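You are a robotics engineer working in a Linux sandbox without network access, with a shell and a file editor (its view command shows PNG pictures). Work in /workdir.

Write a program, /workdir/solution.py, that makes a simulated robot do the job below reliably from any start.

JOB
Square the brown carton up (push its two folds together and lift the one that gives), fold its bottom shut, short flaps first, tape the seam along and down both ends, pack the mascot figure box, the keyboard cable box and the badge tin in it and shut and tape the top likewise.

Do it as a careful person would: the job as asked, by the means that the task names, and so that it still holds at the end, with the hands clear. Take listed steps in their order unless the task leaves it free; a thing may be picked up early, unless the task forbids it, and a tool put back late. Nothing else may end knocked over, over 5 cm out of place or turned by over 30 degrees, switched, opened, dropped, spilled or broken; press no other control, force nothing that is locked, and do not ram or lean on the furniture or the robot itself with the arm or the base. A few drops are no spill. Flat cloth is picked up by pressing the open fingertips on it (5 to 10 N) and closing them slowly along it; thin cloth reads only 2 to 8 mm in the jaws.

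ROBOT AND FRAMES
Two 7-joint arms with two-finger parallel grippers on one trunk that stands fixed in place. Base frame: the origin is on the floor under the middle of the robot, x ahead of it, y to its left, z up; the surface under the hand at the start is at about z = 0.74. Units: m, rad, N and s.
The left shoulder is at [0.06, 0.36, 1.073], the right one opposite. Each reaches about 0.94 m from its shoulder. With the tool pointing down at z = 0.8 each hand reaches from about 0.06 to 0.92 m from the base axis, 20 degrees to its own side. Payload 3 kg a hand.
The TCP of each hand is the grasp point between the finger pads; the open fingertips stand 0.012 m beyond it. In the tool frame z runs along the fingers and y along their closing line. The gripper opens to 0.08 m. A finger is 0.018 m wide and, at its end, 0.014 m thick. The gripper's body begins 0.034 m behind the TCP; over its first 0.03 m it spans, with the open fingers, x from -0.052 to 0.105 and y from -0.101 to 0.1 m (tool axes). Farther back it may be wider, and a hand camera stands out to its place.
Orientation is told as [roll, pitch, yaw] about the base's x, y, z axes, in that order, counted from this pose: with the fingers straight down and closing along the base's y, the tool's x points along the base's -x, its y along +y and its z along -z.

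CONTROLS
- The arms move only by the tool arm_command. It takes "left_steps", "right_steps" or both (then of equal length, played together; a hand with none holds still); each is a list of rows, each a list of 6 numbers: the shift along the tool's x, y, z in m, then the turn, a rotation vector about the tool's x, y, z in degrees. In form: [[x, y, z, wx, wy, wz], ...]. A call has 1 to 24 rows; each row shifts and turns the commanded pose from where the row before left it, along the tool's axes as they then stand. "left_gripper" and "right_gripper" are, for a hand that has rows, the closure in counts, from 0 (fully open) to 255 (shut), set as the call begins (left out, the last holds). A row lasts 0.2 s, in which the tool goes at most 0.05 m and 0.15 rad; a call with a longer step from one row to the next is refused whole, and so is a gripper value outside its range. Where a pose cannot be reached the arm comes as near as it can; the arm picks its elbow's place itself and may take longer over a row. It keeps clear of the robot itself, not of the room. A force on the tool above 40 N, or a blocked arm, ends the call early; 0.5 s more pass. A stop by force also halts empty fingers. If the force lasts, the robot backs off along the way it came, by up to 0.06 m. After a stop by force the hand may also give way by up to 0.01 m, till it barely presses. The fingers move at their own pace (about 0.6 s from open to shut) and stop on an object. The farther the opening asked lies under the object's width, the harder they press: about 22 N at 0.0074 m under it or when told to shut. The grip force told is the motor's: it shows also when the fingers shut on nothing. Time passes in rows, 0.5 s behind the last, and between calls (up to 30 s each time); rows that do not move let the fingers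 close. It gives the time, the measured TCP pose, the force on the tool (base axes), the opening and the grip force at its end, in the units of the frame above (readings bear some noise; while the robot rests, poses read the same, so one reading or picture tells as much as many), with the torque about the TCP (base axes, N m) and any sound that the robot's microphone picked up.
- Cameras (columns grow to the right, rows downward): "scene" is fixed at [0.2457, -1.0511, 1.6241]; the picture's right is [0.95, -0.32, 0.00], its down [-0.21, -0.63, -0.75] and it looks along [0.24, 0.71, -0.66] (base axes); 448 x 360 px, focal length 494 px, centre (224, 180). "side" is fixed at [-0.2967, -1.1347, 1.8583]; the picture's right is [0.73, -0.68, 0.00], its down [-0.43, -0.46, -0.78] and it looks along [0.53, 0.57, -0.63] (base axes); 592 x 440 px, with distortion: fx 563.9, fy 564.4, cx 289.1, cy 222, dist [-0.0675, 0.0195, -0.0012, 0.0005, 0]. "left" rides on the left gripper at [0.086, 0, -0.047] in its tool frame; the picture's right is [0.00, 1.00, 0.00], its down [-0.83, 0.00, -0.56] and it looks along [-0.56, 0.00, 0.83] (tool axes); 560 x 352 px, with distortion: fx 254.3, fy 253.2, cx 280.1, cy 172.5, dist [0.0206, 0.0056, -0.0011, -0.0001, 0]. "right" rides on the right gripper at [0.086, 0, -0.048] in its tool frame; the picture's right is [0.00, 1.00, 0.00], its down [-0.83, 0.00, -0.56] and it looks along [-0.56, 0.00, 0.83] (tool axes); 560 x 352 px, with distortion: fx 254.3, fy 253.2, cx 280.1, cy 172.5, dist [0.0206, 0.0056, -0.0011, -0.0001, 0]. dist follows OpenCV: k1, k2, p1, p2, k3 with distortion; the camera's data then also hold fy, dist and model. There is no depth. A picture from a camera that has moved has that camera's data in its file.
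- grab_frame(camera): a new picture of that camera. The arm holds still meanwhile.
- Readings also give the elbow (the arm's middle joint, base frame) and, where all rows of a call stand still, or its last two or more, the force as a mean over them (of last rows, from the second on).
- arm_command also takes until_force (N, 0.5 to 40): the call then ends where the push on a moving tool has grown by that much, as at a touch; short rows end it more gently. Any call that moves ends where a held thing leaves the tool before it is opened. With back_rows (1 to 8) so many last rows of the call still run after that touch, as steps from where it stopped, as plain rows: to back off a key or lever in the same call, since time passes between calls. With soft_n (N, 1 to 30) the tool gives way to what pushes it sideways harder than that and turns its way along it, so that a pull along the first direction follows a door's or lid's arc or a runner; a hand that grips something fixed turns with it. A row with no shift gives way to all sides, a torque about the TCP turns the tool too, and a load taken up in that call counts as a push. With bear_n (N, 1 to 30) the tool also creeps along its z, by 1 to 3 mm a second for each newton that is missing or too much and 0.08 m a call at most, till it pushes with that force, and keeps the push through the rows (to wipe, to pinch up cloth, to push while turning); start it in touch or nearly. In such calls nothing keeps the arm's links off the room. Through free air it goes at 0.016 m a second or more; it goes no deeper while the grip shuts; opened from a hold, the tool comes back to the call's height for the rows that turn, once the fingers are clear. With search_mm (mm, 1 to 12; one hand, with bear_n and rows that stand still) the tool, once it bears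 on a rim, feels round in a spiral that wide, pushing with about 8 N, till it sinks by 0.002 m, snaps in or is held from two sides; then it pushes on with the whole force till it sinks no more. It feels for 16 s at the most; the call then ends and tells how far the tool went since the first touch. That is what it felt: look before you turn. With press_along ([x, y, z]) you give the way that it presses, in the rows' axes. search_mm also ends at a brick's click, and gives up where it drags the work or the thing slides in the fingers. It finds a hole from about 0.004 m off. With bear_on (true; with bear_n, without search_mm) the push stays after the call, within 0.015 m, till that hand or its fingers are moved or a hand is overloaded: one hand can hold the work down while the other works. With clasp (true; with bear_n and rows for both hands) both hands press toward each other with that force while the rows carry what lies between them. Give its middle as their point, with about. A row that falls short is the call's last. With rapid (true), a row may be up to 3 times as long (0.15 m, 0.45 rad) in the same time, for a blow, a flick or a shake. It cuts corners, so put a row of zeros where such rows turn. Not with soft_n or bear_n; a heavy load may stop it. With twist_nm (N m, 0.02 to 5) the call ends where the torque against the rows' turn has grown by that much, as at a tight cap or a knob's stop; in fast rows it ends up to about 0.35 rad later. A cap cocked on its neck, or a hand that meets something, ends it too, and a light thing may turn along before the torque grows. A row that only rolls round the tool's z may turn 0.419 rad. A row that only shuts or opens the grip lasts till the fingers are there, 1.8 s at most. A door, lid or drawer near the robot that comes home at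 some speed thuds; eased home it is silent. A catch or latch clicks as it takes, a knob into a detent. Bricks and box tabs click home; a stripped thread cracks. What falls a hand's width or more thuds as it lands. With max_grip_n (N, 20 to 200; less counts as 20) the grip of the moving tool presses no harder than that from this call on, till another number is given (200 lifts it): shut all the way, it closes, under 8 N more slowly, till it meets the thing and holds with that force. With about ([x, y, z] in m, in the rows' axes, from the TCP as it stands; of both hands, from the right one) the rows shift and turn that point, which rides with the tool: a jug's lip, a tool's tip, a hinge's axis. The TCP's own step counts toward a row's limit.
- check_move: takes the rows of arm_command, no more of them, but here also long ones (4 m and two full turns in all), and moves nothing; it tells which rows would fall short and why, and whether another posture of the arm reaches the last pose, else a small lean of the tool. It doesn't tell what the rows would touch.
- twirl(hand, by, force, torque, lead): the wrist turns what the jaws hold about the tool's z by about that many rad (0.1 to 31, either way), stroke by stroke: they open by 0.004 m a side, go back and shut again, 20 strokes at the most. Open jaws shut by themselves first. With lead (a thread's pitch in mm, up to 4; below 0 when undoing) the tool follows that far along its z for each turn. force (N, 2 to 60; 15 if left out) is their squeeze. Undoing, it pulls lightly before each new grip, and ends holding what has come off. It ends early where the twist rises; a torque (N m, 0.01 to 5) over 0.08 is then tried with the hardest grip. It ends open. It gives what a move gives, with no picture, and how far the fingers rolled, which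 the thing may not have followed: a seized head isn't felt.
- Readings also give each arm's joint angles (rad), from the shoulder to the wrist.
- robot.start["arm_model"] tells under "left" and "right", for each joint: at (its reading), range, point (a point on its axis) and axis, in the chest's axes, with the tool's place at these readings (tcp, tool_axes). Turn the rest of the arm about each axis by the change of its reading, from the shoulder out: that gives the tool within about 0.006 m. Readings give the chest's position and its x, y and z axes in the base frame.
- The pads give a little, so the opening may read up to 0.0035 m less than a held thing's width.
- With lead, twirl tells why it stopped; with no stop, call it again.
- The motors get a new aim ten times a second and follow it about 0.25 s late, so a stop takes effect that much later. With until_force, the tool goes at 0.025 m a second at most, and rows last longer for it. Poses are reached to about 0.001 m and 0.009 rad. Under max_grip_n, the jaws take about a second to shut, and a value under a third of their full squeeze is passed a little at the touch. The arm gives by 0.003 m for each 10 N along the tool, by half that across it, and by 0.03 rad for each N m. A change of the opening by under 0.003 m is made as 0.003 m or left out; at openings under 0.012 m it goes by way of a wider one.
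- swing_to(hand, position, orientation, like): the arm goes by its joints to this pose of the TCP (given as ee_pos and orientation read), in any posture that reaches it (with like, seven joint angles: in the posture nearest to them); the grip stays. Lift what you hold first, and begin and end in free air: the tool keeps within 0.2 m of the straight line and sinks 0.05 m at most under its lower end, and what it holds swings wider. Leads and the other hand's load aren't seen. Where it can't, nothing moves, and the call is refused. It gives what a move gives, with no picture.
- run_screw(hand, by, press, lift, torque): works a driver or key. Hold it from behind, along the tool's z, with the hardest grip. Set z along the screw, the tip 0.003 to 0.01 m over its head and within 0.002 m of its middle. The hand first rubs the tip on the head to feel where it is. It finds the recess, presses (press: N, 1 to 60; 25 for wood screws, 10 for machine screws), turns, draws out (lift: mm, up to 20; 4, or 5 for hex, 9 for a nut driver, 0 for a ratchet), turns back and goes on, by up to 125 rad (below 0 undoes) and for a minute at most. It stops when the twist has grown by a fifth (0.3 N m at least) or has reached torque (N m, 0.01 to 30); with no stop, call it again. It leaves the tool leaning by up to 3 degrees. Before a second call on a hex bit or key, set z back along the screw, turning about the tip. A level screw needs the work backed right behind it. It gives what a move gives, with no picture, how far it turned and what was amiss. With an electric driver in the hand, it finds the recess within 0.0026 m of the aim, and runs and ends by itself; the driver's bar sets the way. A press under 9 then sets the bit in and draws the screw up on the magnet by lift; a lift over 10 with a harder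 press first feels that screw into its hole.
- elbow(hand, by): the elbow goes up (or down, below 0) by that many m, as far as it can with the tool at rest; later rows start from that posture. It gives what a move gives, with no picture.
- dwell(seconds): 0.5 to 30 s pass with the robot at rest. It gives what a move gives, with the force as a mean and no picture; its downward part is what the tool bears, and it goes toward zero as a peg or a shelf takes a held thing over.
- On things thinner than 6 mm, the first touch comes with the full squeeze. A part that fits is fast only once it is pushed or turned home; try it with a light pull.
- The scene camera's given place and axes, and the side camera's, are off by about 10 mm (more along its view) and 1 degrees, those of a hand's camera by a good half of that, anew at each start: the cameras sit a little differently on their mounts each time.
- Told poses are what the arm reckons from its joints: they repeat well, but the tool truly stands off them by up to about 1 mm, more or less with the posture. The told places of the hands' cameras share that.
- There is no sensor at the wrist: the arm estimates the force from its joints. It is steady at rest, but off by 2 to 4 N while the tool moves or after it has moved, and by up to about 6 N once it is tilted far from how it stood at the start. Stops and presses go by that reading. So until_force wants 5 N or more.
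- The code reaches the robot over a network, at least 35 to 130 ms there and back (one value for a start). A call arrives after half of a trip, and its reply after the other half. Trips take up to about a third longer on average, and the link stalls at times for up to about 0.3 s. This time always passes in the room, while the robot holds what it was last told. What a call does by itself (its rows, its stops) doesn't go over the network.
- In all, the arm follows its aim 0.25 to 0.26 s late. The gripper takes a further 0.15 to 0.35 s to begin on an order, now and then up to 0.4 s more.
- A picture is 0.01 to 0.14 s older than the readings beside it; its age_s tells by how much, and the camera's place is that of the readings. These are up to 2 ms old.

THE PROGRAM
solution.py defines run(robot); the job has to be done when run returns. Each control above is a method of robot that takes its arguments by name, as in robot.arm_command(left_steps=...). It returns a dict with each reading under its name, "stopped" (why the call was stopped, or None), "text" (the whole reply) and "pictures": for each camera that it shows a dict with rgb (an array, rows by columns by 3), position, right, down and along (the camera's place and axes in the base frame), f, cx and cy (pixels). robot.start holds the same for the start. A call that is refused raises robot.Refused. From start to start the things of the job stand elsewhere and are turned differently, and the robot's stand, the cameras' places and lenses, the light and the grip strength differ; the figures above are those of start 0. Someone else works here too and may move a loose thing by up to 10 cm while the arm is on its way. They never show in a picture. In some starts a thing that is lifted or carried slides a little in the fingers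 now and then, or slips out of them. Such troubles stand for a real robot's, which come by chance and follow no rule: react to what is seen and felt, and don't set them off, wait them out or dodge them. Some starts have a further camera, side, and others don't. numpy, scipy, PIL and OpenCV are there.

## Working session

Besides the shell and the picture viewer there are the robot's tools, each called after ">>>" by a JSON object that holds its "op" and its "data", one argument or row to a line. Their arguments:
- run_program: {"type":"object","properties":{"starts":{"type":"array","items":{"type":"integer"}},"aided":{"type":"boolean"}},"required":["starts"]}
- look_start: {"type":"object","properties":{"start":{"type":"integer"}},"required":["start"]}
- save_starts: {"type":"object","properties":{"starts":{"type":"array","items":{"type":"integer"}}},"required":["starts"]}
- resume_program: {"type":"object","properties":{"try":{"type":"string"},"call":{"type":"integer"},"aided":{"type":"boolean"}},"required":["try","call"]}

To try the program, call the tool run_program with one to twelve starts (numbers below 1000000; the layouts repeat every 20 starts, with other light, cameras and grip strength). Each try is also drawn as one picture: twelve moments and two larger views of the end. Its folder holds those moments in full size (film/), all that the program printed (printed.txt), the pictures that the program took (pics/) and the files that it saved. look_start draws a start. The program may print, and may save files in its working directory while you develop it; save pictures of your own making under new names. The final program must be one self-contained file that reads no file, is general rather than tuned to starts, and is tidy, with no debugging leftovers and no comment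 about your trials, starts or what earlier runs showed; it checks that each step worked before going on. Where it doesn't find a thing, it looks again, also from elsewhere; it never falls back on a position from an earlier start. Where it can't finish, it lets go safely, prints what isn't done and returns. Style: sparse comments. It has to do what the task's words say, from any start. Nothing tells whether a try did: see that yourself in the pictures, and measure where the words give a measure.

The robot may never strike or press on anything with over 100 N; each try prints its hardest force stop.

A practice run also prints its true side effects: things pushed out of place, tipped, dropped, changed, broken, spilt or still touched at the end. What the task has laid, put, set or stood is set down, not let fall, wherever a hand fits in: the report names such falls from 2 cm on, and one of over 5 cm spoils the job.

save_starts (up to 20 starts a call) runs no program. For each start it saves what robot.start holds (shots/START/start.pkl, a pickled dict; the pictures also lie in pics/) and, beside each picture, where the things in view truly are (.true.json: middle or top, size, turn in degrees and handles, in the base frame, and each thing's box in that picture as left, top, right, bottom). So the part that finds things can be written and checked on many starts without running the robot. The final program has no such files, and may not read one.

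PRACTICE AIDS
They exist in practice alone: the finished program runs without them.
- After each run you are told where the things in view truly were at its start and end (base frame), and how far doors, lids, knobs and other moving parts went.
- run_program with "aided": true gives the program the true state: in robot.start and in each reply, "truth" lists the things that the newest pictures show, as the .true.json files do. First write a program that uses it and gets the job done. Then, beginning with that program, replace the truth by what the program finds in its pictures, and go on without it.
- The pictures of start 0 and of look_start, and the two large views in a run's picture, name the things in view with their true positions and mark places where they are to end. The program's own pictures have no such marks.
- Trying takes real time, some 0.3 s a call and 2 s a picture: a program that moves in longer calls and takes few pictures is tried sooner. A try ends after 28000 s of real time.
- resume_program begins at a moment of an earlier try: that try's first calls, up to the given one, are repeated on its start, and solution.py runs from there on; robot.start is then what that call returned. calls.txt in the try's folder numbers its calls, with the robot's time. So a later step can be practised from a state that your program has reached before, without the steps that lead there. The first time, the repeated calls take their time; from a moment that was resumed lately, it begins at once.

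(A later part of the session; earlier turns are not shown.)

```bash
cd /workdir && cat src/steps.py | sed -n 1,420p
```

```text
# ---------------------------------------------------------------- the job

SURVEY = (((0.36, 0.22, 1.20), (0.60, 0.20), 0), ((0.45, 0.12, 1.16), (0.52, 0.30), 50),
          ((0.50, 0.24, 1.20), (0.50, 0.20), 0), ((0.48, 0.40, 1.16), (0.56, 0.20), -50),
          ((0.60, 0.42, 1.18), (0.52, 0.16), -100))
PARKED = {h: (OWN_SIDE[h], down(-20 * s)) for h, s in SIDE.items()}
# the last three joints, where the arm has to arrive in a certain posture
GUN_WRIST, PINCH_WRIST, CLASP_WRIST, RIGHT_WRIST = (2.1, 0.3, 0.9), (1.7, 0.8, 0.3), (1.5, 0.8, 1.2), (0.3, 0.6, 0.3)
# the roller's place along the seam, its height and the gun's tilt before and after a strip
HOVER = (-0.19, 0.05, -20)
# the hand's pose and opening on the tape gun, by what that rests on
GUN_GRIPS = {'plate': (on_handle(GUN_LEAN), HANDLE_WIDTH), 'tail': ((vec(0.035, -0.022, 0.0275), frame(Y, x=-X)), 0.055),
             'hub': ((vec(-0.058, -0.016, 0.022), rot(X, 180) @ on_handle(GUN_LEAN)[1]), HANDLE_WIDTH)}
# where the end walls are clasped: distance from the taped face, offset from the middle
TIPPING, RISING = (0.034, 0.042), (0.088, 0.033)
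# lean and depth of the grip; tilt, offset and the least height of the hand at which the thing touches down in the carton
GRASPS = dict(zip(ITEMS, ((24, 0.009), (31, 0.005), (-18, 0.002))))
SETTINGS = dict(zip(ITEMS, ((-14, -0.012, 0.092), (18, 0.017, 0.0935), (-4, -0.002, 0))))


def spots(x, y, yaws, step=0.012):
    return np.array([(*p, yaw) for p in lattice(*zip(x, y), step) for yaw in yaws])


def choose(candidates, gaps, enough, near, weight=0.03):
    """The spot with the most room, up to enough; of like ones the nearest."""
    best = np.argmax(np.minimum(gaps, enough) - weight * vec(*[Place(*c).gap(near) for c in candidates]))
    return Place(*candidates[best], room=gaps[best])


class Job:
    def __init__(self, robot):
        self.arms = Arms(robot)
        self.mounts, self.views, self.items, self.lifted = {}, [], {}, []
        self.box = self.gun = self.gun_home = self.hold = self.tray = self.leaflet = self.edge = self.lane = None
        self.state, self.gun_out = 'open', False

    # ------------------------------------------------------------ looking

    def shoot(self, *hands):
        views = [View(h, self.arms.call('grab_frame', camera=h)['pictures'][h], self.arms.width(h)) for h in hands]
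        return [view.correct(*self.mounts[view.hand]) for view in views] if self.mounts else views

    def scan(self, shift=0):
        """Pictures of the whole table from several places."""
        views = []
        for (x, y, z), (tx, ty), yaw in SURVEY:
            poses = {h: viewing(vec(x + shift, s * (y + 0.08) - 0.12, z + shift),
                                vec(tx, s * (ty - 0.04) - 0.12, TABLE), s * yaw)
                     for h, s in SIDE.items()}
            if views:
                self.arms.move(**poses)
            else:
                self.arms.travel(grip=dict.fromkeys(HANDS, OPEN), **poses)
            views += self.shoot(*HANDS)
        return views

    def survey(self):
        views, self.mounts = [], {}
        for shift in (0, 0.04, -0.03):
            views += self.scan(shift)
            if not self.mounts:
                errors = mount_errors(views)
                self.mounts = {h: (errors[h], table_tint([v for v in views if v.hand == h])) for h in HANDS}
                views = [view.correct(*self.mounts[view.hand]) for view in views]
            self.tray, self.leaflet = self.tray or find_tray(views), self.leaflet or find_leaflet(views)
            self.box = self.box or find_flat(views, MIDDLE, WHOLE_TABLE)
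            self.gun = self.gun or find_gun(views, MIDDLE, WHOLE_TABLE)
            self.items = {n: self.items.get(n) or find_item(views, MIDDLE, WHOLE_TABLE, n, self.tray) for n in ITEMS}
            missing = [n for n, found in {'carton': self.box, 'tape gun': self.gun, **self.items}.items() if not found]
            if not missing and self.tray and self.leaflet:
                break
            views = views[-10:]
        check(not missing, f'not seen: {", ".join(missing)}')
        self.edge, self.lane, self.gun_home = find_table_edge(views), self.gun.y + 0.29, self.gun
        note('survey', self.box, self.gun, *self.items.values(), self.tray, self.leaflet, self.edge)

    def spot(self, what, near, look, find):
        """Finds a thing from close by; where it is not, looks all over the table and then closely again."""
        for tries in range(4):
            self.views = look(near, 0.02 * tries)
            found = find(self.views, near, NEARBY)
            note('SPOT', what, found)
            if found and np.linalg.norm(found.at() - near.at()) < 0.05:
                return found
            near = found or tries and find(self.scan(0.02 * (tries - 1)), near, WHOLE_TABLE) or near
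        raise Trouble(f'the {what} is not seen')

    def moved_to(self, place, find, *hands):
        """A last look before touching a thing: its new place, if it is no longer where it was."""
        found = find(self.shoot(*hands), place, NEARBY)
        note('LATE', found, found and found.gap(place, 180))
        return found if found and found.gap(place, 180) > 0.016 else None

    def carton_finder(self, *ways):
        return lambda *where: find_carton(*where, ways, self.state)

    def look_at_flat(self):
        def look(flat, higher):
            spot = Place(flat.x, flat.y, np.clip(flat.yaw, -115, -65))
            self.arms.travel(grip=dict.fromkeys(HANDS, OPEN), **{
                h: viewing(spot.at(-0.24 * s, 0, 0.27 + higher), spot.at(-0.07 * s), spot.yaw + 90 - 90 * s)
                for h, s in SIDE.items()})
            return self.shoot(*HANDS)

        self.box = self.spot('flat carton', self.box, look, find_flat)

    def look_at_box(self, *ways, aside=0):
        def look(box, back):
            spot = Place(box.x, box.y, np.interp(box.yaw, (90, TAPING_YAW), (90, 113)))
            self.arms.travel(grip=dict.fromkeys(HANDS, OPEN), **{
                h: viewing(spot.at(0.23 * s, 0.1 - back - aside, 0.42 + back),
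                           spot.at(0.04 * s, 0, 0.1), spot.yaw - 90 - 58 * s)
                for h, s in SIDE.items()})
            return self.shoot(*HANDS)

        self.box = self.spot('carton', self.box, look, self.carton_finder(*ways))

    def confirm(self, test, looks=3):
        """Tries a test on the last pictures of the carton, then on ones from other places."""
        views = self.views
        for aside in (0.07, -0.05)[:looks - 1]:
            if not test(views, self.box):
                self.look_at_box(self.box.up, aside=aside)
                views = views + self.views
        return test(views, self.box)

    def expect(self, place):
        """Notes where the carton should have come to stand."""
        self.box = Place(place.x, place.y, place.yaw % 180, up=self.box.up, flaps=None)

    # ------------------------------------------------------------ finding room

    def fixed(self):
        return (gun_solids(self.gun) + ([solid(self.tray, TRAY)] if self.tray else [])
                + ([leaflet_solid(self.leaflet)] if self.leaflet else []))

    def solids(self, but=None):
        return self.fixed() + [item_solid(name, item) for name, item in self.items.items() if name != but]

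    def patch(self, yaws, x=(0.12, 0.29), step=0.012):
        """Spots between the tape gun and the things to pack."""
        return spots(self.edge + vec(*x), self.lane + vec(-0.1, 0.1), yaws, step)

    def folding_room(self, candidates):
        """The room there is to fold and pack the carton at these spots."""
        rim = RIM['top']
        shape = underside(outline(END, FACE), hand_points(
            at_walls(ORIGIN, END, rim, 25, 0.01),
            on_short_flaps(ORIGIN, rim, -0.03, 0.045), on_short_flaps(ORIGIN, rim, 0.022, -0.018),
            *[pinching_long_flap(ORIGIN, rim, h, a, b) for h in HANDS for a, b in ((0, 0), (0, 0.05), (35, 0), (66, 0))]))
        reaching = (hand_points(*map(self.best_grasp, self.items)) * vec(1, 1, 0) + TABLE * Z
                    if self.items else ORIGIN.at()[None])
        x, yaw = candidates[:, 0], candidates[:, 2]
        return np.min([room(shape, candidates, self.fixed()),
                       [distance(reaching, [solid(Place(*c), (2 * END, 2 * FACE, 0.3), -0.1)]).min() for c in candidates],
                       0.02 + leeway([{'left': in_box(ORIGIN, 20, 0.017, 0.25)},
                                      on_long_flaps(ORIGIN, RIM['bottom'], 10, 0.08)], candidates),
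                       x - 0.44, x - self.edge - 0.1, 0.045 - 0.005 * np.abs(yaw - 91)], 0)

    def taping_room(self, candidates):
        """The room there is to tape the carton at these spots and to turn it right round."""
        rim = RIM[self.box.up]
        moments = [at_walls(Place(0, 0, -turn), half, rim, 0, 0.015) for turn in range(0, 91, 15) for half in (END, FACE)]
        shape = underside([ORIGIN.at() + np.hypot(END, FACE) * heading(a) for a in range(0, 360, 8)],
                          hand_points(at_walls(ORIGIN, END, rim, 25, 0.015), *moments))
        return np.min([room(shape, candidates, self.solids()), candidates[:, 0] - self.edge - 0.1, candidates[:, 0] - 0.42,
                       0.015 + leeway(moments + [{'left': on_seam(ORIGIN, rim, 0.05, 0.08)}], candidates)], 0)

    def free_spot(self, body, moments, x, near):
        candidates = in_reach(moments, self.patch(range(77, 98, 5), x))
        spot = choose(candidates, room(underside(body, hand_points(*moments)), candidates, self.solids()), 0.018, near, 0.06)
        note('flip', spot, spot.room)
        return spot

    # ------------------------------------------------------------ squaring up

    def make_room(self):
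        """Slides the flat carton until the fingers fit beside both folds."""
        body = outline(0.18, 0.126)
        shape = underside(hand_points(squeeze(ORIGIN, *SQUEEZE[0][:4], -0.005)), body)
        moments = [squeeze(ORIGIN, *key) for key in SQUEEZE]
        for tries in range(10):
            self.look_at_flat()
            flat, solids = self.box, self.solids()
            candidates = in_reach(moments, self.patch(range(-110, -69, 5), step=0.006))
            goal = choose(candidates, room(shape, candidates, solids), 0.012, flat, 0.05)
            gap = room(shape, flat.spot, solids)[0]
            note('flat', flat, gap, goal, goal.room)
            if (abs(flat.yaw + 90) < 26 and flat.x > self.edge + 0.105 and gap > min(0.004, goal.room - 0.001 * (2 + tries))
                    and (leeway(moments, flat.spot)[0] > 0 or flat.gap(goal) < 0.02)):
                return
            turn = wrap(goal.yaw - flat.yaw)
            stops = self.patch(flat.yaw + np.clip(turn * np.linspace(0.4 * (abs(turn) > 45), 1, 5), -45, 45))
            stops = np.vstack([goal.spot[:int(abs(turn) <= 45)], stops])
            ends = [flat.spot, goal.spot] if abs(turn) < 90 else [flat.spot]
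            gaps = np.min([room(body, end + k * (stops - end), solids) for end in ends for k in np.linspace(0.15, 1, 7)], 0)
            self.slide(choose(stops, gaps, min(0.002, room(body, flat.spot, solids)[0]), goal, 0.02))
        raise Trouble('there is no room to squeeze the carton')

    def slide(self, goal):
        arms, flat = self.arms, self.box
        turn = wrap(goal.yaw - flat.yaw)
        start = Place(flat.x, flat.y, -90 - min(turn, 0))
        end = Place(goal.x, goal.y, start.yaw + turn)
        note('slide', goal)
        arms.play([on_flat(start, 0.1)], grip=dict.fromkeys(HANDS, counts(0.04)))
        if not self.moved_to(flat, find_flat, *HANDS):
            arms.play([on_flat(start, 0.012)])
            arms.play([on_flat(start, -0.003)], 0.005)
            arms.play([on_flat(start.toward(end, k), -0.003) for k in np.linspace(0, 1, 3 + int(abs(turn) / 4))], 0.012)
            arms.play([on_flat(end, 0.008)], 0.006)
            self.box = Place(goal.x, goal.y, goal.yaw, up='flat')

    def raise_carton(self):
        """Pushes the folds together, lifts the one that gives until the walls have passed square, and stands it up."""
        arms, flat = self.arms, self.box
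        moments = [upend(ORIGIN, 0.126, 90, s) for s in (0, 0.027, 0.054)]
        candidates = in_reach(moments, self.patch(range(-105, -69, 5), (0.11, 0.29)))
        shape = underside(outline(0.1, 0.14), hand_points(*moments))
        stand = choose(candidates, room(shape, candidates, self.solids()), 0.02, flat)
        note('stand', stand, stand.room)
        keys = np.array(SQUEEZE, float)
        beside = squeeze(flat, *keys[0, :4], -0.005)
        arms.play([{h: shifted(p, 0.08 * Z) for h, p in beside.items()}], grip=dict.fromkeys(HANDS, counts(0.049)))
        if self.moved_to(flat, find_flat, *HANDS):
            return
        arms.play([{h: shifted(p, 0.025 * Z) for h, p in beside.items()}])
        arms.play([beside], 0.008)
        note('beside', *[arms.lag(h) * 1000 for h in HANDS])
        check(max(arms.lag(h)[2] for h in HANDS) < 0.003, 'a finger came down on the carton')
        arms.play([squeeze(flat, *keys[0])], 0.004)
        keys[:2, 4] += np.clip(0.0005 * (26 - (arms.force('right') - arms.force('left')) @ flat.u / 2), 0, 0.008)
        arms.play([squeeze(flat, *keys[0])], 0.002)
        note('pressed', *[arms.lag(h) * 1000 for h in HANDS])
        check(arms.pressed_apart(flat.u) > 0.008, 'the fingers miss the folds')
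        arms.play([squeeze(flat, *key) for key in ramp(keys[:2], (2, 9, 9, 9, 1)) + ramp(keys[1:3], (3.5, 4, 4, 4, 1))[1:]])
        note('lifted', *[arms.lag(h) * 1000 for h in HANDS])
        turned = flat.moved(0.03, 0, min(-92 - flat.yaw, 0)).moved(-0.03)
        arms.play([squeeze(flat.toward(turned, np.clip((key[1] - 25) / 25 + (key[0] > 128), 0, 1)), *key)
                   for key in ramp(keys[2:], (4.5, 4, 4, 4, 1))[1:]])
        note('diamond', *[arms.lag(h) * 1000 for h in HANDS])
        check(arms.pressed_apart(turned.u) > 0.0015, 'the carton has not opened')
        start = turned.moved(*(sum(p for p, _ in squeeze(ORIGIN, *SQUEEZE[-1]).values())[:2] / 2))
        arms.play([upend(start, z, 0) for z in (0.16, 0.175, 0.195)]
                  + [upend(start.toward(stand, k), 0.21, 90 * k) for k in np.linspace(0, 1, 16)]
                  + [upend(stand, z, 90) for z in (0.18, 0.15, 0.135, 0.13, 0.126)])
        note('stood', *[arms.lag(h) * 1000 for h in HANDS])
        arms.play([upend(stand, 0.126, 90, s) for s in (0.002, 0.005, 0.012, 0.02, 0.03, 0.04, 0.048, 0.056)])
        arms.play([upend(stand, z, 90, s) for z, s in ((0.14, 0.064), (0.18, 0.08), (0.34, 0.09))])
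        self.box.up = 'bottom'
        self.expect(stand.moved(turn=141))

    def square_up(self):
        for _ in range(4):
            if self.box.up == 'flat':
                self.make_room()
                self.raise_carton()
            if self.box.up != 'flat':
                self.look_at_box('bottom', 'flat')
            if self.box.up == 'bottom':
                return
        raise Trouble('the carton stays flat')

    # ------------------------------------------------------------ moving the standing carton

    def carry(self, goal):
        """Takes the open carton by its near flap."""
        arms, box, rim = self.arms, self.box, RIM[self.box.up]
        lift = 0.008 if box.up == 'bottom' or len(self.items) == len(ITEMS) else 0
        arms.travel(right=PARKED['right'], left=over_near_flap(box, rim, 0.06), grip={'left': counts(0.05)})
        arms.move(0.02, left=over_near_flap(box, rim))
        arms.grip(left=SHUT)
        note('pinch', arms.width('left'))
        if arms.holds('left', BOARD):
            arms.move(0.02, left=[over_near_flap(box.toward(goal, k), rim, lift) for k in np.linspace(0, 1, 6)])
            arms.move(0.004, left=over_near_flap(goal, rim))
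            self.expect(goal)
        arms.grip(left=counts(0.04))
        arms.move(left=shifted(arms.aim['left'], 0.06 * Z))

    def bring_home(self, slack=0):
        """Carries the open carton to where there is room to work on it, unless it has that."""
        candidates = spots((0.45, 0.58), self.lane + vec(-0.1, 0.1), (88, 91, 94))
        home = choose(candidates, self.folding_room(candidates), 0.035, Place(0.51, -0.16, 91))
        for tries in range(5):
            note('home', home, home.room, self.folding_room(self.box.spot)[0])
            if self.folding_room(self.box.spot)[0] > min(0.015, home.room - 0.006) - slack - 0.003 * tries:
                return
            self.carry(home)
            self.look_at_box(self.box.up)
        raise Trouble('the carton cannot be moved into reach')

    def shove(self, goal, turn):
        """Slides the carton between the open fingers of both hands, turning it by about a right angle at most."""
        arms, box = self.arms, self.box
        quarters = round((80 - box.yaw - turn / 2) / 90)
        start, half = box.moved(turn=90 * quarters), FACE if quarters % 2 else END
        stop = Place(goal.x, goal.y, start.yaw + turn)

        def hands(place, *offsets):
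            return at_walls(place, half, RIM[box.up], max(25 * (self.state != 'shut'), (place.yaw - 55) / 6), *offsets)

        arms.travel(**hands(start, END - half + 0.04, 0.1), grip=dict.fromkeys(HANDS, counts(0.06)))
        arms.play([hands(start, 0.02, 0.05), hands(start, 0.015)], 0.02)
        arms.play([hands(start, -0.004)], 0.005)
        arms.play([hands(start.toward(stop, k), -0.004) for k in np.linspace(0, 1, 3 + int(abs(turn) / 4))[1:]], 0.014)
        note('turned', *[arms.lag(h) * 1000 for h in HANDS])
        self.expect(Place(goal.x, goal.y, box.yaw + turn))
        arms.play([hands(stop, 0.008)], 0.005)
        arms.play([hands(stop, 0.012, 0.05)] + [hands(stop.moved(turn=k * max(75 - stop.yaw, 0)), END - half + 0.04, 0.11)
                                                for k in (0, 0.33, 0.67, 1)])

    def turn(self, angle, goal, fits):
        """Shoves the carton until it has turned by the angle and stands at the goal, or where it fits as well."""
        for tries in range(7):
            if abs(angle) < 4 + tries and fits(0.002 * tries):
                return
            before, step = self.box, angle if abs(angle) < 98 else 90 * np.sign(angle)
            self.shove(goal, step)
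            self.look_at_box(before.up)
            angle -= step + wrap(self.box.yaw - before.yaw - step, 180)
        raise Trouble('the carton does not turn')

    def turn_for_taping(self, more=0):
        candidates = spots((0.44, 0.58), self.lane + vec(-0.06, 0.14), (TAPING_YAW,))
        goal = choose(candidates, self.taping_room(candidates), 0.03, self.box)
        note('taping', goal, goal.room, self.taping_room(self.box.spot)[0])
        self.turn(wrap(TAPING_YAW - self.box.yaw, 180) + more, goal,
                  lambda slack: self.taping_room(self.box.spot)[0] > min(0.015, goal.room - 0.008) - slack)

    # ------------------------------------------------------------ folding

    def fold_short_flaps(self):
        arms, box, rim = self.arms, self.box, RIM[self.box.up]
        arms.travel(**on_short_flaps(box, rim, -0.035, 0.13), grip=dict.fromkeys(HANDS, OPEN))
        arms.play([on_short_flaps(box, rim, -0.03, 0.045)])
        arms.play([on_short_flaps(box, rim, 0.022, 0.045), on_short_flaps(box, rim, 0.022, 0.002)], 0.008)
        arms.play([on_short_flaps(box, rim, 0.022, -0.016)], 0.005)
        note('shorts', *[arms.lag(h) * 1000 for h in HANDS])
        arms.play([on_short_flaps(box, rim, 0.022, 0.06)], 0.015)
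        arms.play([on_short_flaps(box, rim, 0, 0.12)])
        self.state = 'shorts'

    def fold_long_flaps(self):
        """Bends the far flap over the short ones while they are held down, then the near one."""
        arms, box, rim = self.arms, self.box, RIM[self.box.up]
        near, far = (angle * (angle > 12) for angle in box.flaps[2:])

        def pinch(hand, angle, back=0):
            return pinching_long_flap(box, rim, hand, angle, back)

        arms.travel(PINCH_WRIST, {'left': counts(0.04)}, left=pinch('left', far, 0.05))
        arms.travel(grip={'right': OPEN}, right=across_short_flaps(box, rim, 0.05))
        arms.move(0.012, left=pinch('left', far), right=across_short_flaps(box, rim, -0.004))
        arms.grip(left=SHUT)
        note('far pinched', arms.width('left'), arms.lag('right') * 1000)
        check(arms.holds('left', BOARD), 'the far flap is not in the fingers')
        arms.move(left=[pinch('left', a) for a in np.linspace(far, 36, 13)[1:]])
        arms.move(right=[across_short_flaps(box, rim, 0.12), shifted(across_short_flaps(box, rim, 0.18), -0.1 * box.u)])
        arms.travel(RIGHT_WRIST, {'right': counts(0.04)}, right=pinch('right', near, 0.05))
        arms.move(0.012, left=[pinch('left', a) for a in range(42, 67, 6)],
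                  right=[pinch('right', near, b) for b in np.linspace(0.04, 0, 5)])
        arms.grip(right=SHUT)
        note('near pinched', arms.width('right'))
        check(arms.holds('right', BOARD), 'the near flap is not in the fingers')
        arms.move(right=[pinch('right', a) for a in (*range(3, 30, 3), *range(30, 67, 6)) if a > min(near, 60)])
        arms.play([{h: pinch(h, a) for h in HANDS} for a in range(60, 35, -6)])
        arms.grip(**dict.fromkeys(HANDS, counts(0.035)))
        arms.play([{h: pinch(h, 36, 0.05) for h in HANDS}], 0.02)

    def crease(self):
        """Presses both long flaps flat, so that they spring back only half way."""
        arms, box, rim = self.arms, self.box, RIM[self.box.up]
        arms.travel(**on_long_flaps(box, rim, 10), grip=dict.fromkeys(HANDS, SHUT))
        arms.play([on_long_flaps(box, rim, a) for a in range(15, 96, 5)])
        note('creased', *[arms.lag(h) * 1000 for h in HANDS])
        arms.play([on_long_flaps(box, rim, a) for a in range(85, 24, -15)] + [on_long_flaps(box, rim, 25, 0.08)])
        self.state = 'ajar'

    def fold(self, end):
        for _ in range(7):
            self.look_at_box(end)
            if max(self.box.flaps[2:]) < 12:
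                self.bring_home(0.012 * (min(self.box.flaps[:2]) > 40))
            shorts, longs = self.box.flaps[:2], self.box.flaps[2:]
            if self.state == 'ajar' and min(longs) > 20:
                return
            if max(longs) < 12 and min(shorts) < 40:
                self.fold_short_flaps()
                continue
            if min(longs) < 12:
                self.fold_long_flaps()
            self.crease()
        raise Trouble('the flaps do not stay folded')

    # ------------------------------------------------------------ taping

    def with_gun(self, *poses):
        return [compose(pose, self.hold) for pose in poses]

    def look_at_gun(self):
        """Finds the tape gun, and brings it back to its place if it has left that while in the hand."""
        def look(gun, higher):
            eye = vec(np.clip(gun.x, 0.46, 0.72) - 0.1, min(gun.y, -0.25), TABLE + 0.36 + higher)
            self.arms.travel(right=viewing(eye + 0.07 * Y, gun.at() + 0.03 * X, 0), grip={'right': OPEN})
            views = self.shoot('right')
            self.arms.move(right=viewing(eye - 0.12 * Y, gun.at() + 0.03 * X, 20))
            return views + self.shoot('right')

        for _ in range(8):
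            self.gun = gun = self.spot('tape gun', self.gun, look, find_gun)
            if gun.rest == 'plate' and not self.gun_out and gun.gap(self.gun_home) > 0.03:
                self.gun_home = gun
            self.gun_out = gun.rest != 'plate' or gun.gap(self.gun_home) > 0.03
            if not self.gun_out:
                return
            if gun.rest == 'nose':
```

```bash
cd /workdir && cat src/steps.py | sed -n 420,802p
```

```text
            if gun.rest == 'nose':
                self.rock_gun()
            else:
                self.fetch_gun()
        raise Trouble('the tape gun is not back in its place')

    def rock_gun(self):
        """Presses the raised handle down, so that the tape gun rocks from its nose onto its tail."""
        gun, R = self.gun, down(wrap(self.gun.yaw, 180))
        self.arms.travel(right=(gun.at(-0.05, 0, 0.245), R), grip={'right': SHUT})
        self.arms.move(0.008, right=(gun.at(-0.175, 0, 0.117), R), until_force=15, must=False)

    def fetch_gun(self):
        """Carries the fallen tape gun to its place, and turns it a quarter toward lying on its plate if it does not."""
        arms, gun, home, rest = self.arms, self.gun, self.gun_home, RESTS[self.gun.rest]
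        (hold, width), wrist = GUN_GRIPS[gun.rest], None if gun.rest == 'tail' else GUN_WRIST
        goal = {'plate': gun_resting(home, -0.006), 'hub': gun_on_roll(home, -0.012),
                'tail': gun_resting(home.moved(0, 0.04, 16), -0.012, (46, rest[1], 0.057))}[gun.rest]
        # with its handle turned away it is in reach only for an upright hand, which brings it back as it lies
        if wrist and abs(wrap(gun.yaw)) > 50:
            hold, wrist, goal = (hold[0], rot(X, rest[0]) @ lean(-X, 0)), None, gun_resting(home, -0.006, rest)

        def come_down(pose, wrist):
            above, near, there = (shifted(compose(pose, hold), z * Z) for z in (0.12, 0.055, 0))
            arms.travel(wrist, right=above)
            return (arms.move(0.02, right=near, until_force=15, must=False)
                    and arms.move(0.005, right=there, until_force=10, must=False))

        arms.grip(right=counts(width + 0.025))
        reached = come_down(gun_resting(gun, 0, rest), wrist)
        if reached:
            arms.grip(right=SHUT)
        note('fetch', gun.rest, arms.width('right'))
        if reached and arms.holds('right', width):
            self.gun = home
            if gun.rest == 'hub' and wrist:
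                arms.travel(right=PARKED['right'])
            come_down(goal, wrist if gun.rest == 'plate' else None)
            note('fetched', (arms.pose('right')[0] - home.at()) * 1000)
        arms.grip(right=counts(width + 0.025))
        arms.move(0.02, right=shifted(arms.aim['right'], -0.05 * arms.aim['right'][1][:, 2]))

    def measure_hold(self, sag=0):
        """Tells whether the tape gun is still in the fingers much as it was taken."""
        found = self.arms.holds('right', HANDLE_WIDTH) and find_hold(self.shoot('right')[0], self.arms.pose('right'))
        if found:
            self.hold = on_handle(*found, sag)
        note('HOLD', sag, found)
        return found and abs(found[0] - GUN_LEAN) < 14 and np.linalg.norm(found[1]) < 0.009

    def take_gun(self):
        arms, swivel = self.arms, 0.3
        for _ in range(6):
            self.look_at_gun()
            self.hold = on_handle(GUN_LEAN)
            arms.travel(right=PARKED['right'])
            arms.swing('right', compose(gun_resting(self.gun, 0.14), on_handle(GUN_LEAN + 16)), GUN_WRIST, swivel)
            arms.move(right=self.with_gun(gun_resting(self.gun, 0.04)), grip={'right': counts(0.042)})
            note('wrist', vec(*arms.now['right_joint angles']))
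            # with the wrist bent the other way, the arm cannot roll along the seam
            if arms.now['right_joint angles'][5] < -0.12:
                swivel += 0.3
                continue
            if arms.move(0.008, right=self.with_gun(gun_resting(self.gun)), until_force=12, must=False):
                arms.grip(right=SHUT)
                if self.measure_hold():
                    self.gun_out = True
                    if arms.move(0.02, right=self.with_gun(gun_resting(self.gun, 0.06)), must=False):
                        return
                arms.grip(right=counts(0.042))
        raise Trouble('the tape gun cannot be picked up')

    def gun_path(self):
        """Hand poses from above the gun's place to where it hangs beside the carton's right end."""
        (start, R), (goal, goal_R) = self.with_gun(gun_resting(self.gun_home, 0.06), rolling(self.box, *HOVER))
        turn = Rotation.from_matrix(goal_R @ R.T).as_rotvec()
        turn -= 2 * np.pi * unit(turn) * (turn @ R[:, 2] > 0)
        return [(start + k * (goal - start) + 4 * k * (1 - k) * vec(0, -0.06, 0.04),
                 Rotation.from_rotvec(k * turn).as_matrix() @ R) for k in np.linspace(0, 1, 25)]

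    def return_gun(self):
        arms, home, path = self.arms, self.gun_home, self.gun_path()
        for _ in range(3):
            way = path[np.argmin([angle_between(pose, arms.aim['right']) for pose in path])::-1]
            if not arms.holds('right', HANDLE_WIDTH) or arms.move(0.03, right=way, must=False):
                break
        if arms.holds('right', HANDLE_WIDTH):
            self.measure_hold()
            arms.move(0.02, right=self.with_gun(gun_resting(home, 0.06), gun_resting(home, 0.018)), until_force=12, must=False)
            arms.move(0.004, right=self.with_gun(gun_resting(home, -0.008)), until_force=8, must=False)
            note('laid', (arms.pose('right')[0] - home.at()) * 1000)
            arms.grip(right=counts(0.042))
        self.let_go('right')
        self.look_at_gun()
        arms.travel(right=PARKED['right'])

    def hold_seam(self):
        """Presses the long flaps down with the left hand, unless the carton is no longer where it was."""
        arms, box, rim = self.arms, self.box, RIM[self.box.up]
        arms.travel(left=on_seam(box, rim, 0.05, 0.065), grip={'left': OPEN})
        if self.moved_to(box, self.carton_finder(box.up), 'right'):
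            return False
        for height, opening in ((0.028, 0.08), (0.014, 0.06), (-0.008, 0.045)):
            arms.move(0.006, left=on_seam(box, rim, 0.05, height), grip={'left': counts(opening)})
        note('held', arms.lag('left') * 1000)
        check(0.004 < arms.lag('left')[2] < 0.012, 'the long flaps do not lie flat')
        return True

    def lay_strip(self, deeper):
        """Tapes from half way down the right end wall to beyond the middle of the seam."""
        arms, box, rim = self.arms, self.box, RIM[self.box.up]
        keys, seam, unloaded = [HOVER], 0.0035 - deeper, arms.width('right')

        def roll(step, *more, **options):
            path = [rolling(box, *key) for key in ramp([keys[-1], *more], (0.05, 0.05, 5))[1:]]
            arms.move(step, right=self.with_gun(*path), **options)
            keys.extend(more)
            note('roll', vec(*more[-1]) * (1000, 1000, 1), arms.heard, arms.lag('right') * 1000, arms.width('right') * 1000)
            check(arms.holds('right', HANDLE_WIDTH), 'the tape gun has slipped out')

        try:
            for wall in (-0.114, -0.1115, -0.109):
                roll(0.03, (-0.137, -0.048, -48), until_force=15)
                arms.heard = ''
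                roll(0.005, (wall, -0.048, -48), (wall, -0.03, -48))
                if 'rip' in arms.heard:
                    break
                roll(0.01, (-0.137, -0.03, -48))
            else:
                raise Trouble('the tape does not take')
            roll(0.008, (wall, -0.006, -48), (wall, 0.001, -42))
            for before, edge in ((-0.111, 0.0055), (-0.118, 0.0085), (-0.119, 0.011), (-0.12, 0.014), (-0.12, 0.017)):
                roll(0.004, (before, edge, -30), (-0.105, edge, -22))
                # a roller that is caught on the edge holds the hand back and pries the fingers apart
                if arms.lag('right') @ box.u > -0.002 and arms.width('right') < unloaded + 0.001:
                    break
                seam += 0.0005
            else:
                raise Trouble('the roller does not get over the edge')
            roll(0.004, (-0.103, 0.0055, -21), (-0.098, seam, -19))
            roll(0.006, (-0.05, seam, -18))
            arms.move(0.012, left=[on_seam(box, rim, s, h) for s, h in ((0.05, 0.008), (0.092, 0.008), (0.092, -0.005))])
            roll(0.01, (0.03, seam, -18))
        finally:
            arms.heard = ''
            arms.move(0.02, right=shifted(arms.aim['right'], 0.03 * Z - 0.02 * box.u))
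            arms.move(0.03, right=self.with_gun(rolling(box, keys[-1][0] - 0.02, 0.06, -20), rolling(box, *HOVER)))
        note('parted', arms.heard)

    def tape_right_end(self, deeper):
        arms = self.arms
        if not self.hold_seam():
            return
        self.take_gun()
        try:
            arms.move(0.03, right=self.gun_path())
            if self.measure_hold(2) and arms.lag('left')[2] > 0.004:
                self.lay_strip(deeper)
                self.state = 'shut'
        finally:
            if arms.aim['left'][0][2] < CLEAR:
                arms.move(left=[shifted(arms.aim['left'], 0.035 * Z), shifted(arms.aim['left'], 0.13 * Z + 0.05 * self.box.u)])
            self.return_gun()

    def tape(self, end):
        """Lays a strip from each end, turning the carton round in between; the two overlap in the middle."""
        if self.gun_out:
            self.look_at_gun()
        self.look_at_box(end)
        for half_turn in (0, -180):
            self.turn_for_taping(half_turn)
            strips = 0
            while not self.confirm(shows_tape, 2 if strips else 1):
                check(strips < 4, 'the tape does not cover the seam')
                self.turn_for_taping()
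                self.tape_right_end(0.0007 * strips)
                self.look_at_box(end)
                strips += 1
            self.state = 'shut'

    # ------------------------------------------------------------ turning over

    def quarter_turn(self, start, goal, corners, rolls):
        """Turns the carton about the line between its clasped end walls; corners are (v, z) from that line."""
        arms = self.arms

        def height(turn):
            return max(-v * sin(turn) - z * cos(turn) for v, z in corners)

        def hands(k, lift, left_gap=-0.005, right_gap=None):
            return clasp(start.toward(goal, k), height(90 * k) + lift, rolls[0] + k * (rolls[1] - rolls[0]),
                         left_gap, left_gap if right_gap is None else right_gap)

        if arms.aim['left'][0][2] > CLEAR - 0.05:
            arms.travel(CLASP_WRIST, left=hands(0, 0.12, 0.03)['left'])
            arms.travel(RIGHT_WRIST, right=hands(0, 0.12, 0.03)['right'])
        arms.play([hands(0, 0.1, 0.03), hands(0, 0.04, 0.018)], grip={'left': counts(0.05), 'right': SHUT})
        arms.play([hands(0, 0, 0.012)], 0.015)
        arms.play([hands(0, 0, 0.004, 0.012), hands(0, 0, -0.004, 0.012), hands(0, 0, -0.009, -0.001)], 0.004)
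        start = start.moved(-0.004)
        note('clasp', *[arms.lag(h) * 1000 for h in HANDS])
        check(arms.pressed_apart(start.u) > 0.004, 'the carton is not between the hands')
        arms.play([hands(0, 0.006), hands(0, 0.014)]
                  + [hands(k, 0.014 + 0.02 * sin(180 * k)) for k in np.linspace(0.05, 1, 20)], 0.03)
        note('turned', *[arms.lag(h) * 1000 for h in HANDS])
        arms.play([hands(1, 0), hands(1, 0, 0.004)], 0.004)
        arms.play([hands(1, 0.003, 0.012), hands(1, 0.05, 0.018), hands(1, 0.12, 0.03)])

    def turn_over(self):
        """Tips the carton onto its near wall, then onto its taped bottom."""
        tall = RIM['bottom'] + 0.007
        for _ in range(4):
            self.look_at_box(*sorted(('bottom', 'side', 'top'), key=lambda up: up != self.box.up))
            if self.box.up == 'top':
                return
            upright = self.free_spot(outline(END, FACE), [clasp(ORIGIN.moved(0, -RISING[1]), RISING[0], 0, 0.012, 0.012)],
                                     (0.11, 0.33), Place(0.48, self.box.y, 91))
            side = self.box
            if self.box.up == 'bottom':
                self.turn(90 - self.box.yaw, self.box, lambda slack: True)
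                side = self.free_spot(outline(END, tall / 2) + tall / 2 * Y,
                                      [clasp(ORIGIN.moved(0, TIPPING[0]), FACE + TIPPING[1], 45, 0.012, 0.012),
                                       clasp(ORIGIN.moved(0, RISING[0]), FACE + RISING[1], -90, 0.012, 0.012)],
                                      (0.17, 0.38), upright.moved(0, -0.06))
                self.quarter_turn(self.box.moved(0, TIPPING[1]), side.moved(0, TIPPING[0]),
                                  [(v - TIPPING[1], TIPPING[0] - z) for v in (-FACE, FACE) for z in (0, tall)], (-45, 45))
                self.box = Place(side.x, side.y, side.yaw, up='side')
            self.quarter_turn(side.moved(0, RISING[0]), upright.moved(0, -RISING[1]),
                              [(v - RISING[0], z - RISING[1]) for v in (0, tall) for z in (-FACE, FACE)], (-90, 0))
            self.box, self.state = Place(upright.x, upright.y, upright.yaw, up='top'), 'open'
        raise Trouble('the carton does not stand on its bottom')

    # ------------------------------------------------------------ packing

    def grasp_heading(self, name, item):
        """The farther away a thing lies, the more the wrist leans toward the robot."""
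        if 'tin' in name:
            return np.interp(item.x, (0.55, 0.7), (130, 10))
        handy = np.interp(item.x, (0.55, 0.75), (55, 165))
        return handy + wrap(item.yaw - handy, 180)

    def best_grasp(self, name):
        item, (slant, depth) = self.items[name], GRASPS[name]
        return on_item(item, slant, depth + 0.85 * (item.size[2] - ITEMS[name][2]), self.grasp_heading(name, item))

    def above_grasp(self, name):
        p, R = self.best_grasp(name)
        return vec(np.clip(p[0], 0.42, 0.72), p[1], TABLE + 0.27), R

    def push_clear(self, name):
        """Pushes a thing away from what stands where the fingers have to go; tells whether that was needed."""
        arms, item, (p, R) = self.arms, self.items[name], self.best_grasp(name)
        others = [solid(self.box, (2 * END, 2 * FACE, RIM['top'] + FLAP))] + self.solids(name)
        grasp = np.vstack([hand_points((p, R)), p + lattice((-0.009, -0.05, 0), (0.009, 0.05, TIP), 0.01) @ R.T])
        body = spread(outline(*vec(*item.size[:2]) / 2), item.spot)[0] + 0.015 * Z

        def behind(quarter, pushed):
            way = heading(item.yaw + 90 * quarter)
            face = item.at(z=item.base + item.size[2] - 0.008) + (pushed - item.size[quarter % 2] / 2) * way
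            return touching(face, -way, down(wrap(bearing(way) + 45, 180) - 45))

        def gap(quarter, pushed):
            shift, hand = pushed * heading(item.yaw + 90 * quarter), hand_points(behind(quarter, -0.006))
            return min(0.006, distance(grasp + shift, others).min(), 0.005 + distance(np.vstack([body + shift, hand]), others).min())

        quarter, far = max(((q, d) for q in range(4) for d in np.arange(0.008, 0.05, 0.004)), key=lambda o: gap(*o) - 0.04 * o[1])
        note('push', distance(grasp, others).min() * 1000, quarter, far, gap(quarter, far) * 1000)
        if distance(grasp, others).min() > min(0.001, gap(quarter, far) - 0.004):
            return False
        start = behind(quarter, -0.006)
        arms.move(grip={'left': counts(0.016)}, left=[shifted(start, z * Z) for z in (0.2, 0.05)])
        if arms.move(0.008, left=start, until_force=8, must=False):
            arms.move(0.005, left=behind(quarter, far), until_force=12, must=False)
        note('pushed', (arms.pose('left')[0] - start[0]) * 1000)
        arms.move(0.01, left=shifted(arms.aim['left'], 0.02 * Z - 0.004 * heading(item.yaw + 90 * quarter)))
        return True

    def pick(self, name):
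        arms = self.arms

        def look(item, higher):
            self.arms.travel(grip={'left': counts(0.072)}, left=(
                vec(np.clip(item.x, 0.42, 0.72), item.y, TABLE + 0.27 + 2 * higher),
                lean(heading(self.grasp_heading(name, item)), -15)))
            return self.shoot('left')

        def find(*where):
            return find_item(*where, name, self.tray)

        for _ in range(6):
            self.items[name] = item = self.spot(name, self.items[name], look, find)
            if self.push_clear(name):
                continue
            p, R = self.best_grasp(name)
            arms.move(left=[self.above_grasp(name), (p + 0.09 * Z, R)])
            if self.moved_to(item, find, 'left'):
                continue
            arms.move(left=(p + 0.035 * Z, R))
            if arms.move(0.008, left=(p, R), until_force=12, must=False):
                arms.grip(left=SHUT)
                if abs(arms.width('left') - item.size[1]) < 0.005:
                    arms.move(0.03, left=[(p + 0.06 * Z, R), self.above_grasp(name)], must=False)
                    note('picked', name, arms.width('left'))
                    if arms.holds('left', item.size[1]):
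                        return self.lifted.append(name)
                arms.grip(left=counts(0.072))
        raise Trouble(f'the {name} cannot be picked up')

    def put_in(self, name):
        """Lowers what the left hand holds into the carton until it touches; puts it back if it does not get down."""
        arms, (tilt, along, least) = self.arms, SETTINGS[name]
        for force in (7, 11, 15):
            self.box = self.moved_to(self.box, self.carton_finder('top'), 'right') or self.box
            way = [(arms.aim['left'][0], down(-60))] * int(arms.aim['left'][0][1] > self.box.y + 0.1)
            arms.move(left=way + [in_box(self.box, tilt, along, height) for height in (0.27, 0.23)], must=False)
            if not arms.holds('left', self.items[name].size[1]):
                return
            arms.move(0.005, left=in_box(self.box, tilt, along, 0.07), until_force=force, must=False)
            height = arms.pose('left')[0][2] - TABLE
            note('placed', name, (arms.pose('left')[0] - self.box.at()) * 1000)
            if least * (self.lifted.count(name) < 3) < height < 0.115:
                arms.grip(left=counts(0.068))
                return arms.move(0.025, left=in_box(self.box, tilt, along, 0.26))
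            arms.move(0.025, left=in_box(self.box, tilt, along, 0.27))
            if height < 0.115:
                break
        p, R = self.best_grasp(name)
        arms.move(left=[(self.above_grasp(name)[0], down(-60)), self.above_grasp(name), (p + 0.06 * Z, R), (p + 0.03 * Z, R)])
        arms.move(0.005, left=(p - 0.01 * Z, R), until_force=7, must=False)
        arms.grip(left=counts(0.072))

    def pack(self, name):
        for _ in range(5):
            self.look_at_box('top')
            if name in self.lifted and self.confirm(partial(shows_inside, ITEM_COLOURS[name]), 2):
                return self.items.pop(name)
            self.bring_home(0.012 * (len(self.items) < len(ITEMS)))
            self.arms.travel(right=viewing(self.box.at(-0.24, 0.17, 0.43), self.box.at(-0.05, 0, 0.12), 15))
            self.pick(name)
            self.put_in(name)
        raise Trouble(f'the {name} is not in the carton')

    # ------------------------------------------------------------ the whole

    def let_go(self, *hands):
        """Sets down what a hand may carry, opens the fingers and takes the hand up."""
        arms = self.arms
        for h in hands:
            if arms.width(h) > 0.01 and arms.now[h + '_grasp_force'] > 10:
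                arms.move(0.005, **{h: (vec(*arms.aim[h][0][:2], TABLE + 0.02), arms.aim[h][1])}, until_force=8, must=False)
            arms.move(grip={h: counts(min(max(arms.width(h) + 0.02, 0.04), 0.08))}, **{h: [arms.aim[h]] * 2}, must=False)
        low = [h for h in hands if arms.aim[h][0][2] < CLEAR]
        if low:
            arms.move(0.01, must=False, **{h: shifted(arms.aim[h], 0.01 * Z - 0.03 * arms.aim[h][1][:, 2]) for h in low})
            arms.rise(*low)

    def steps(self):
        return [('find the things', self.survey), ('square the carton up', self.square_up),
                ('fold the bottom shut', partial(self.fold, 'bottom')), ('tape the bottom', partial(self.tape, 'bottom')),
                ('turn the carton over', self.turn_over), *[(f'pack the {name}', partial(self.pack, name)) for name in ITEMS],
                ('fold the top shut', partial(self.fold, 'top')), ('tape the top', partial(self.tape, 'top')),
                ('take the hands away', partial(self.arms.travel, **PARKED))]

    def attempt(self, name, step):
        for _ in range(5):
            try:
                step()
                return True
            except (Trouble, ValueError, cv2.error) as trouble:
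                print(f'An attempt to {name} failed: {trouble}')
                note('TROUBLE', trouble)
                self.let_go(*HANDS)
        return False


def run(robot):
    job = Job(robot)
    steps = job.steps()
    for k, (name, step) in enumerate(steps):
        if not job.attempt(name, step):
            print('Not done:', '; '.join(name for name, _ in steps[k:]))
            return
    print('Done')
```

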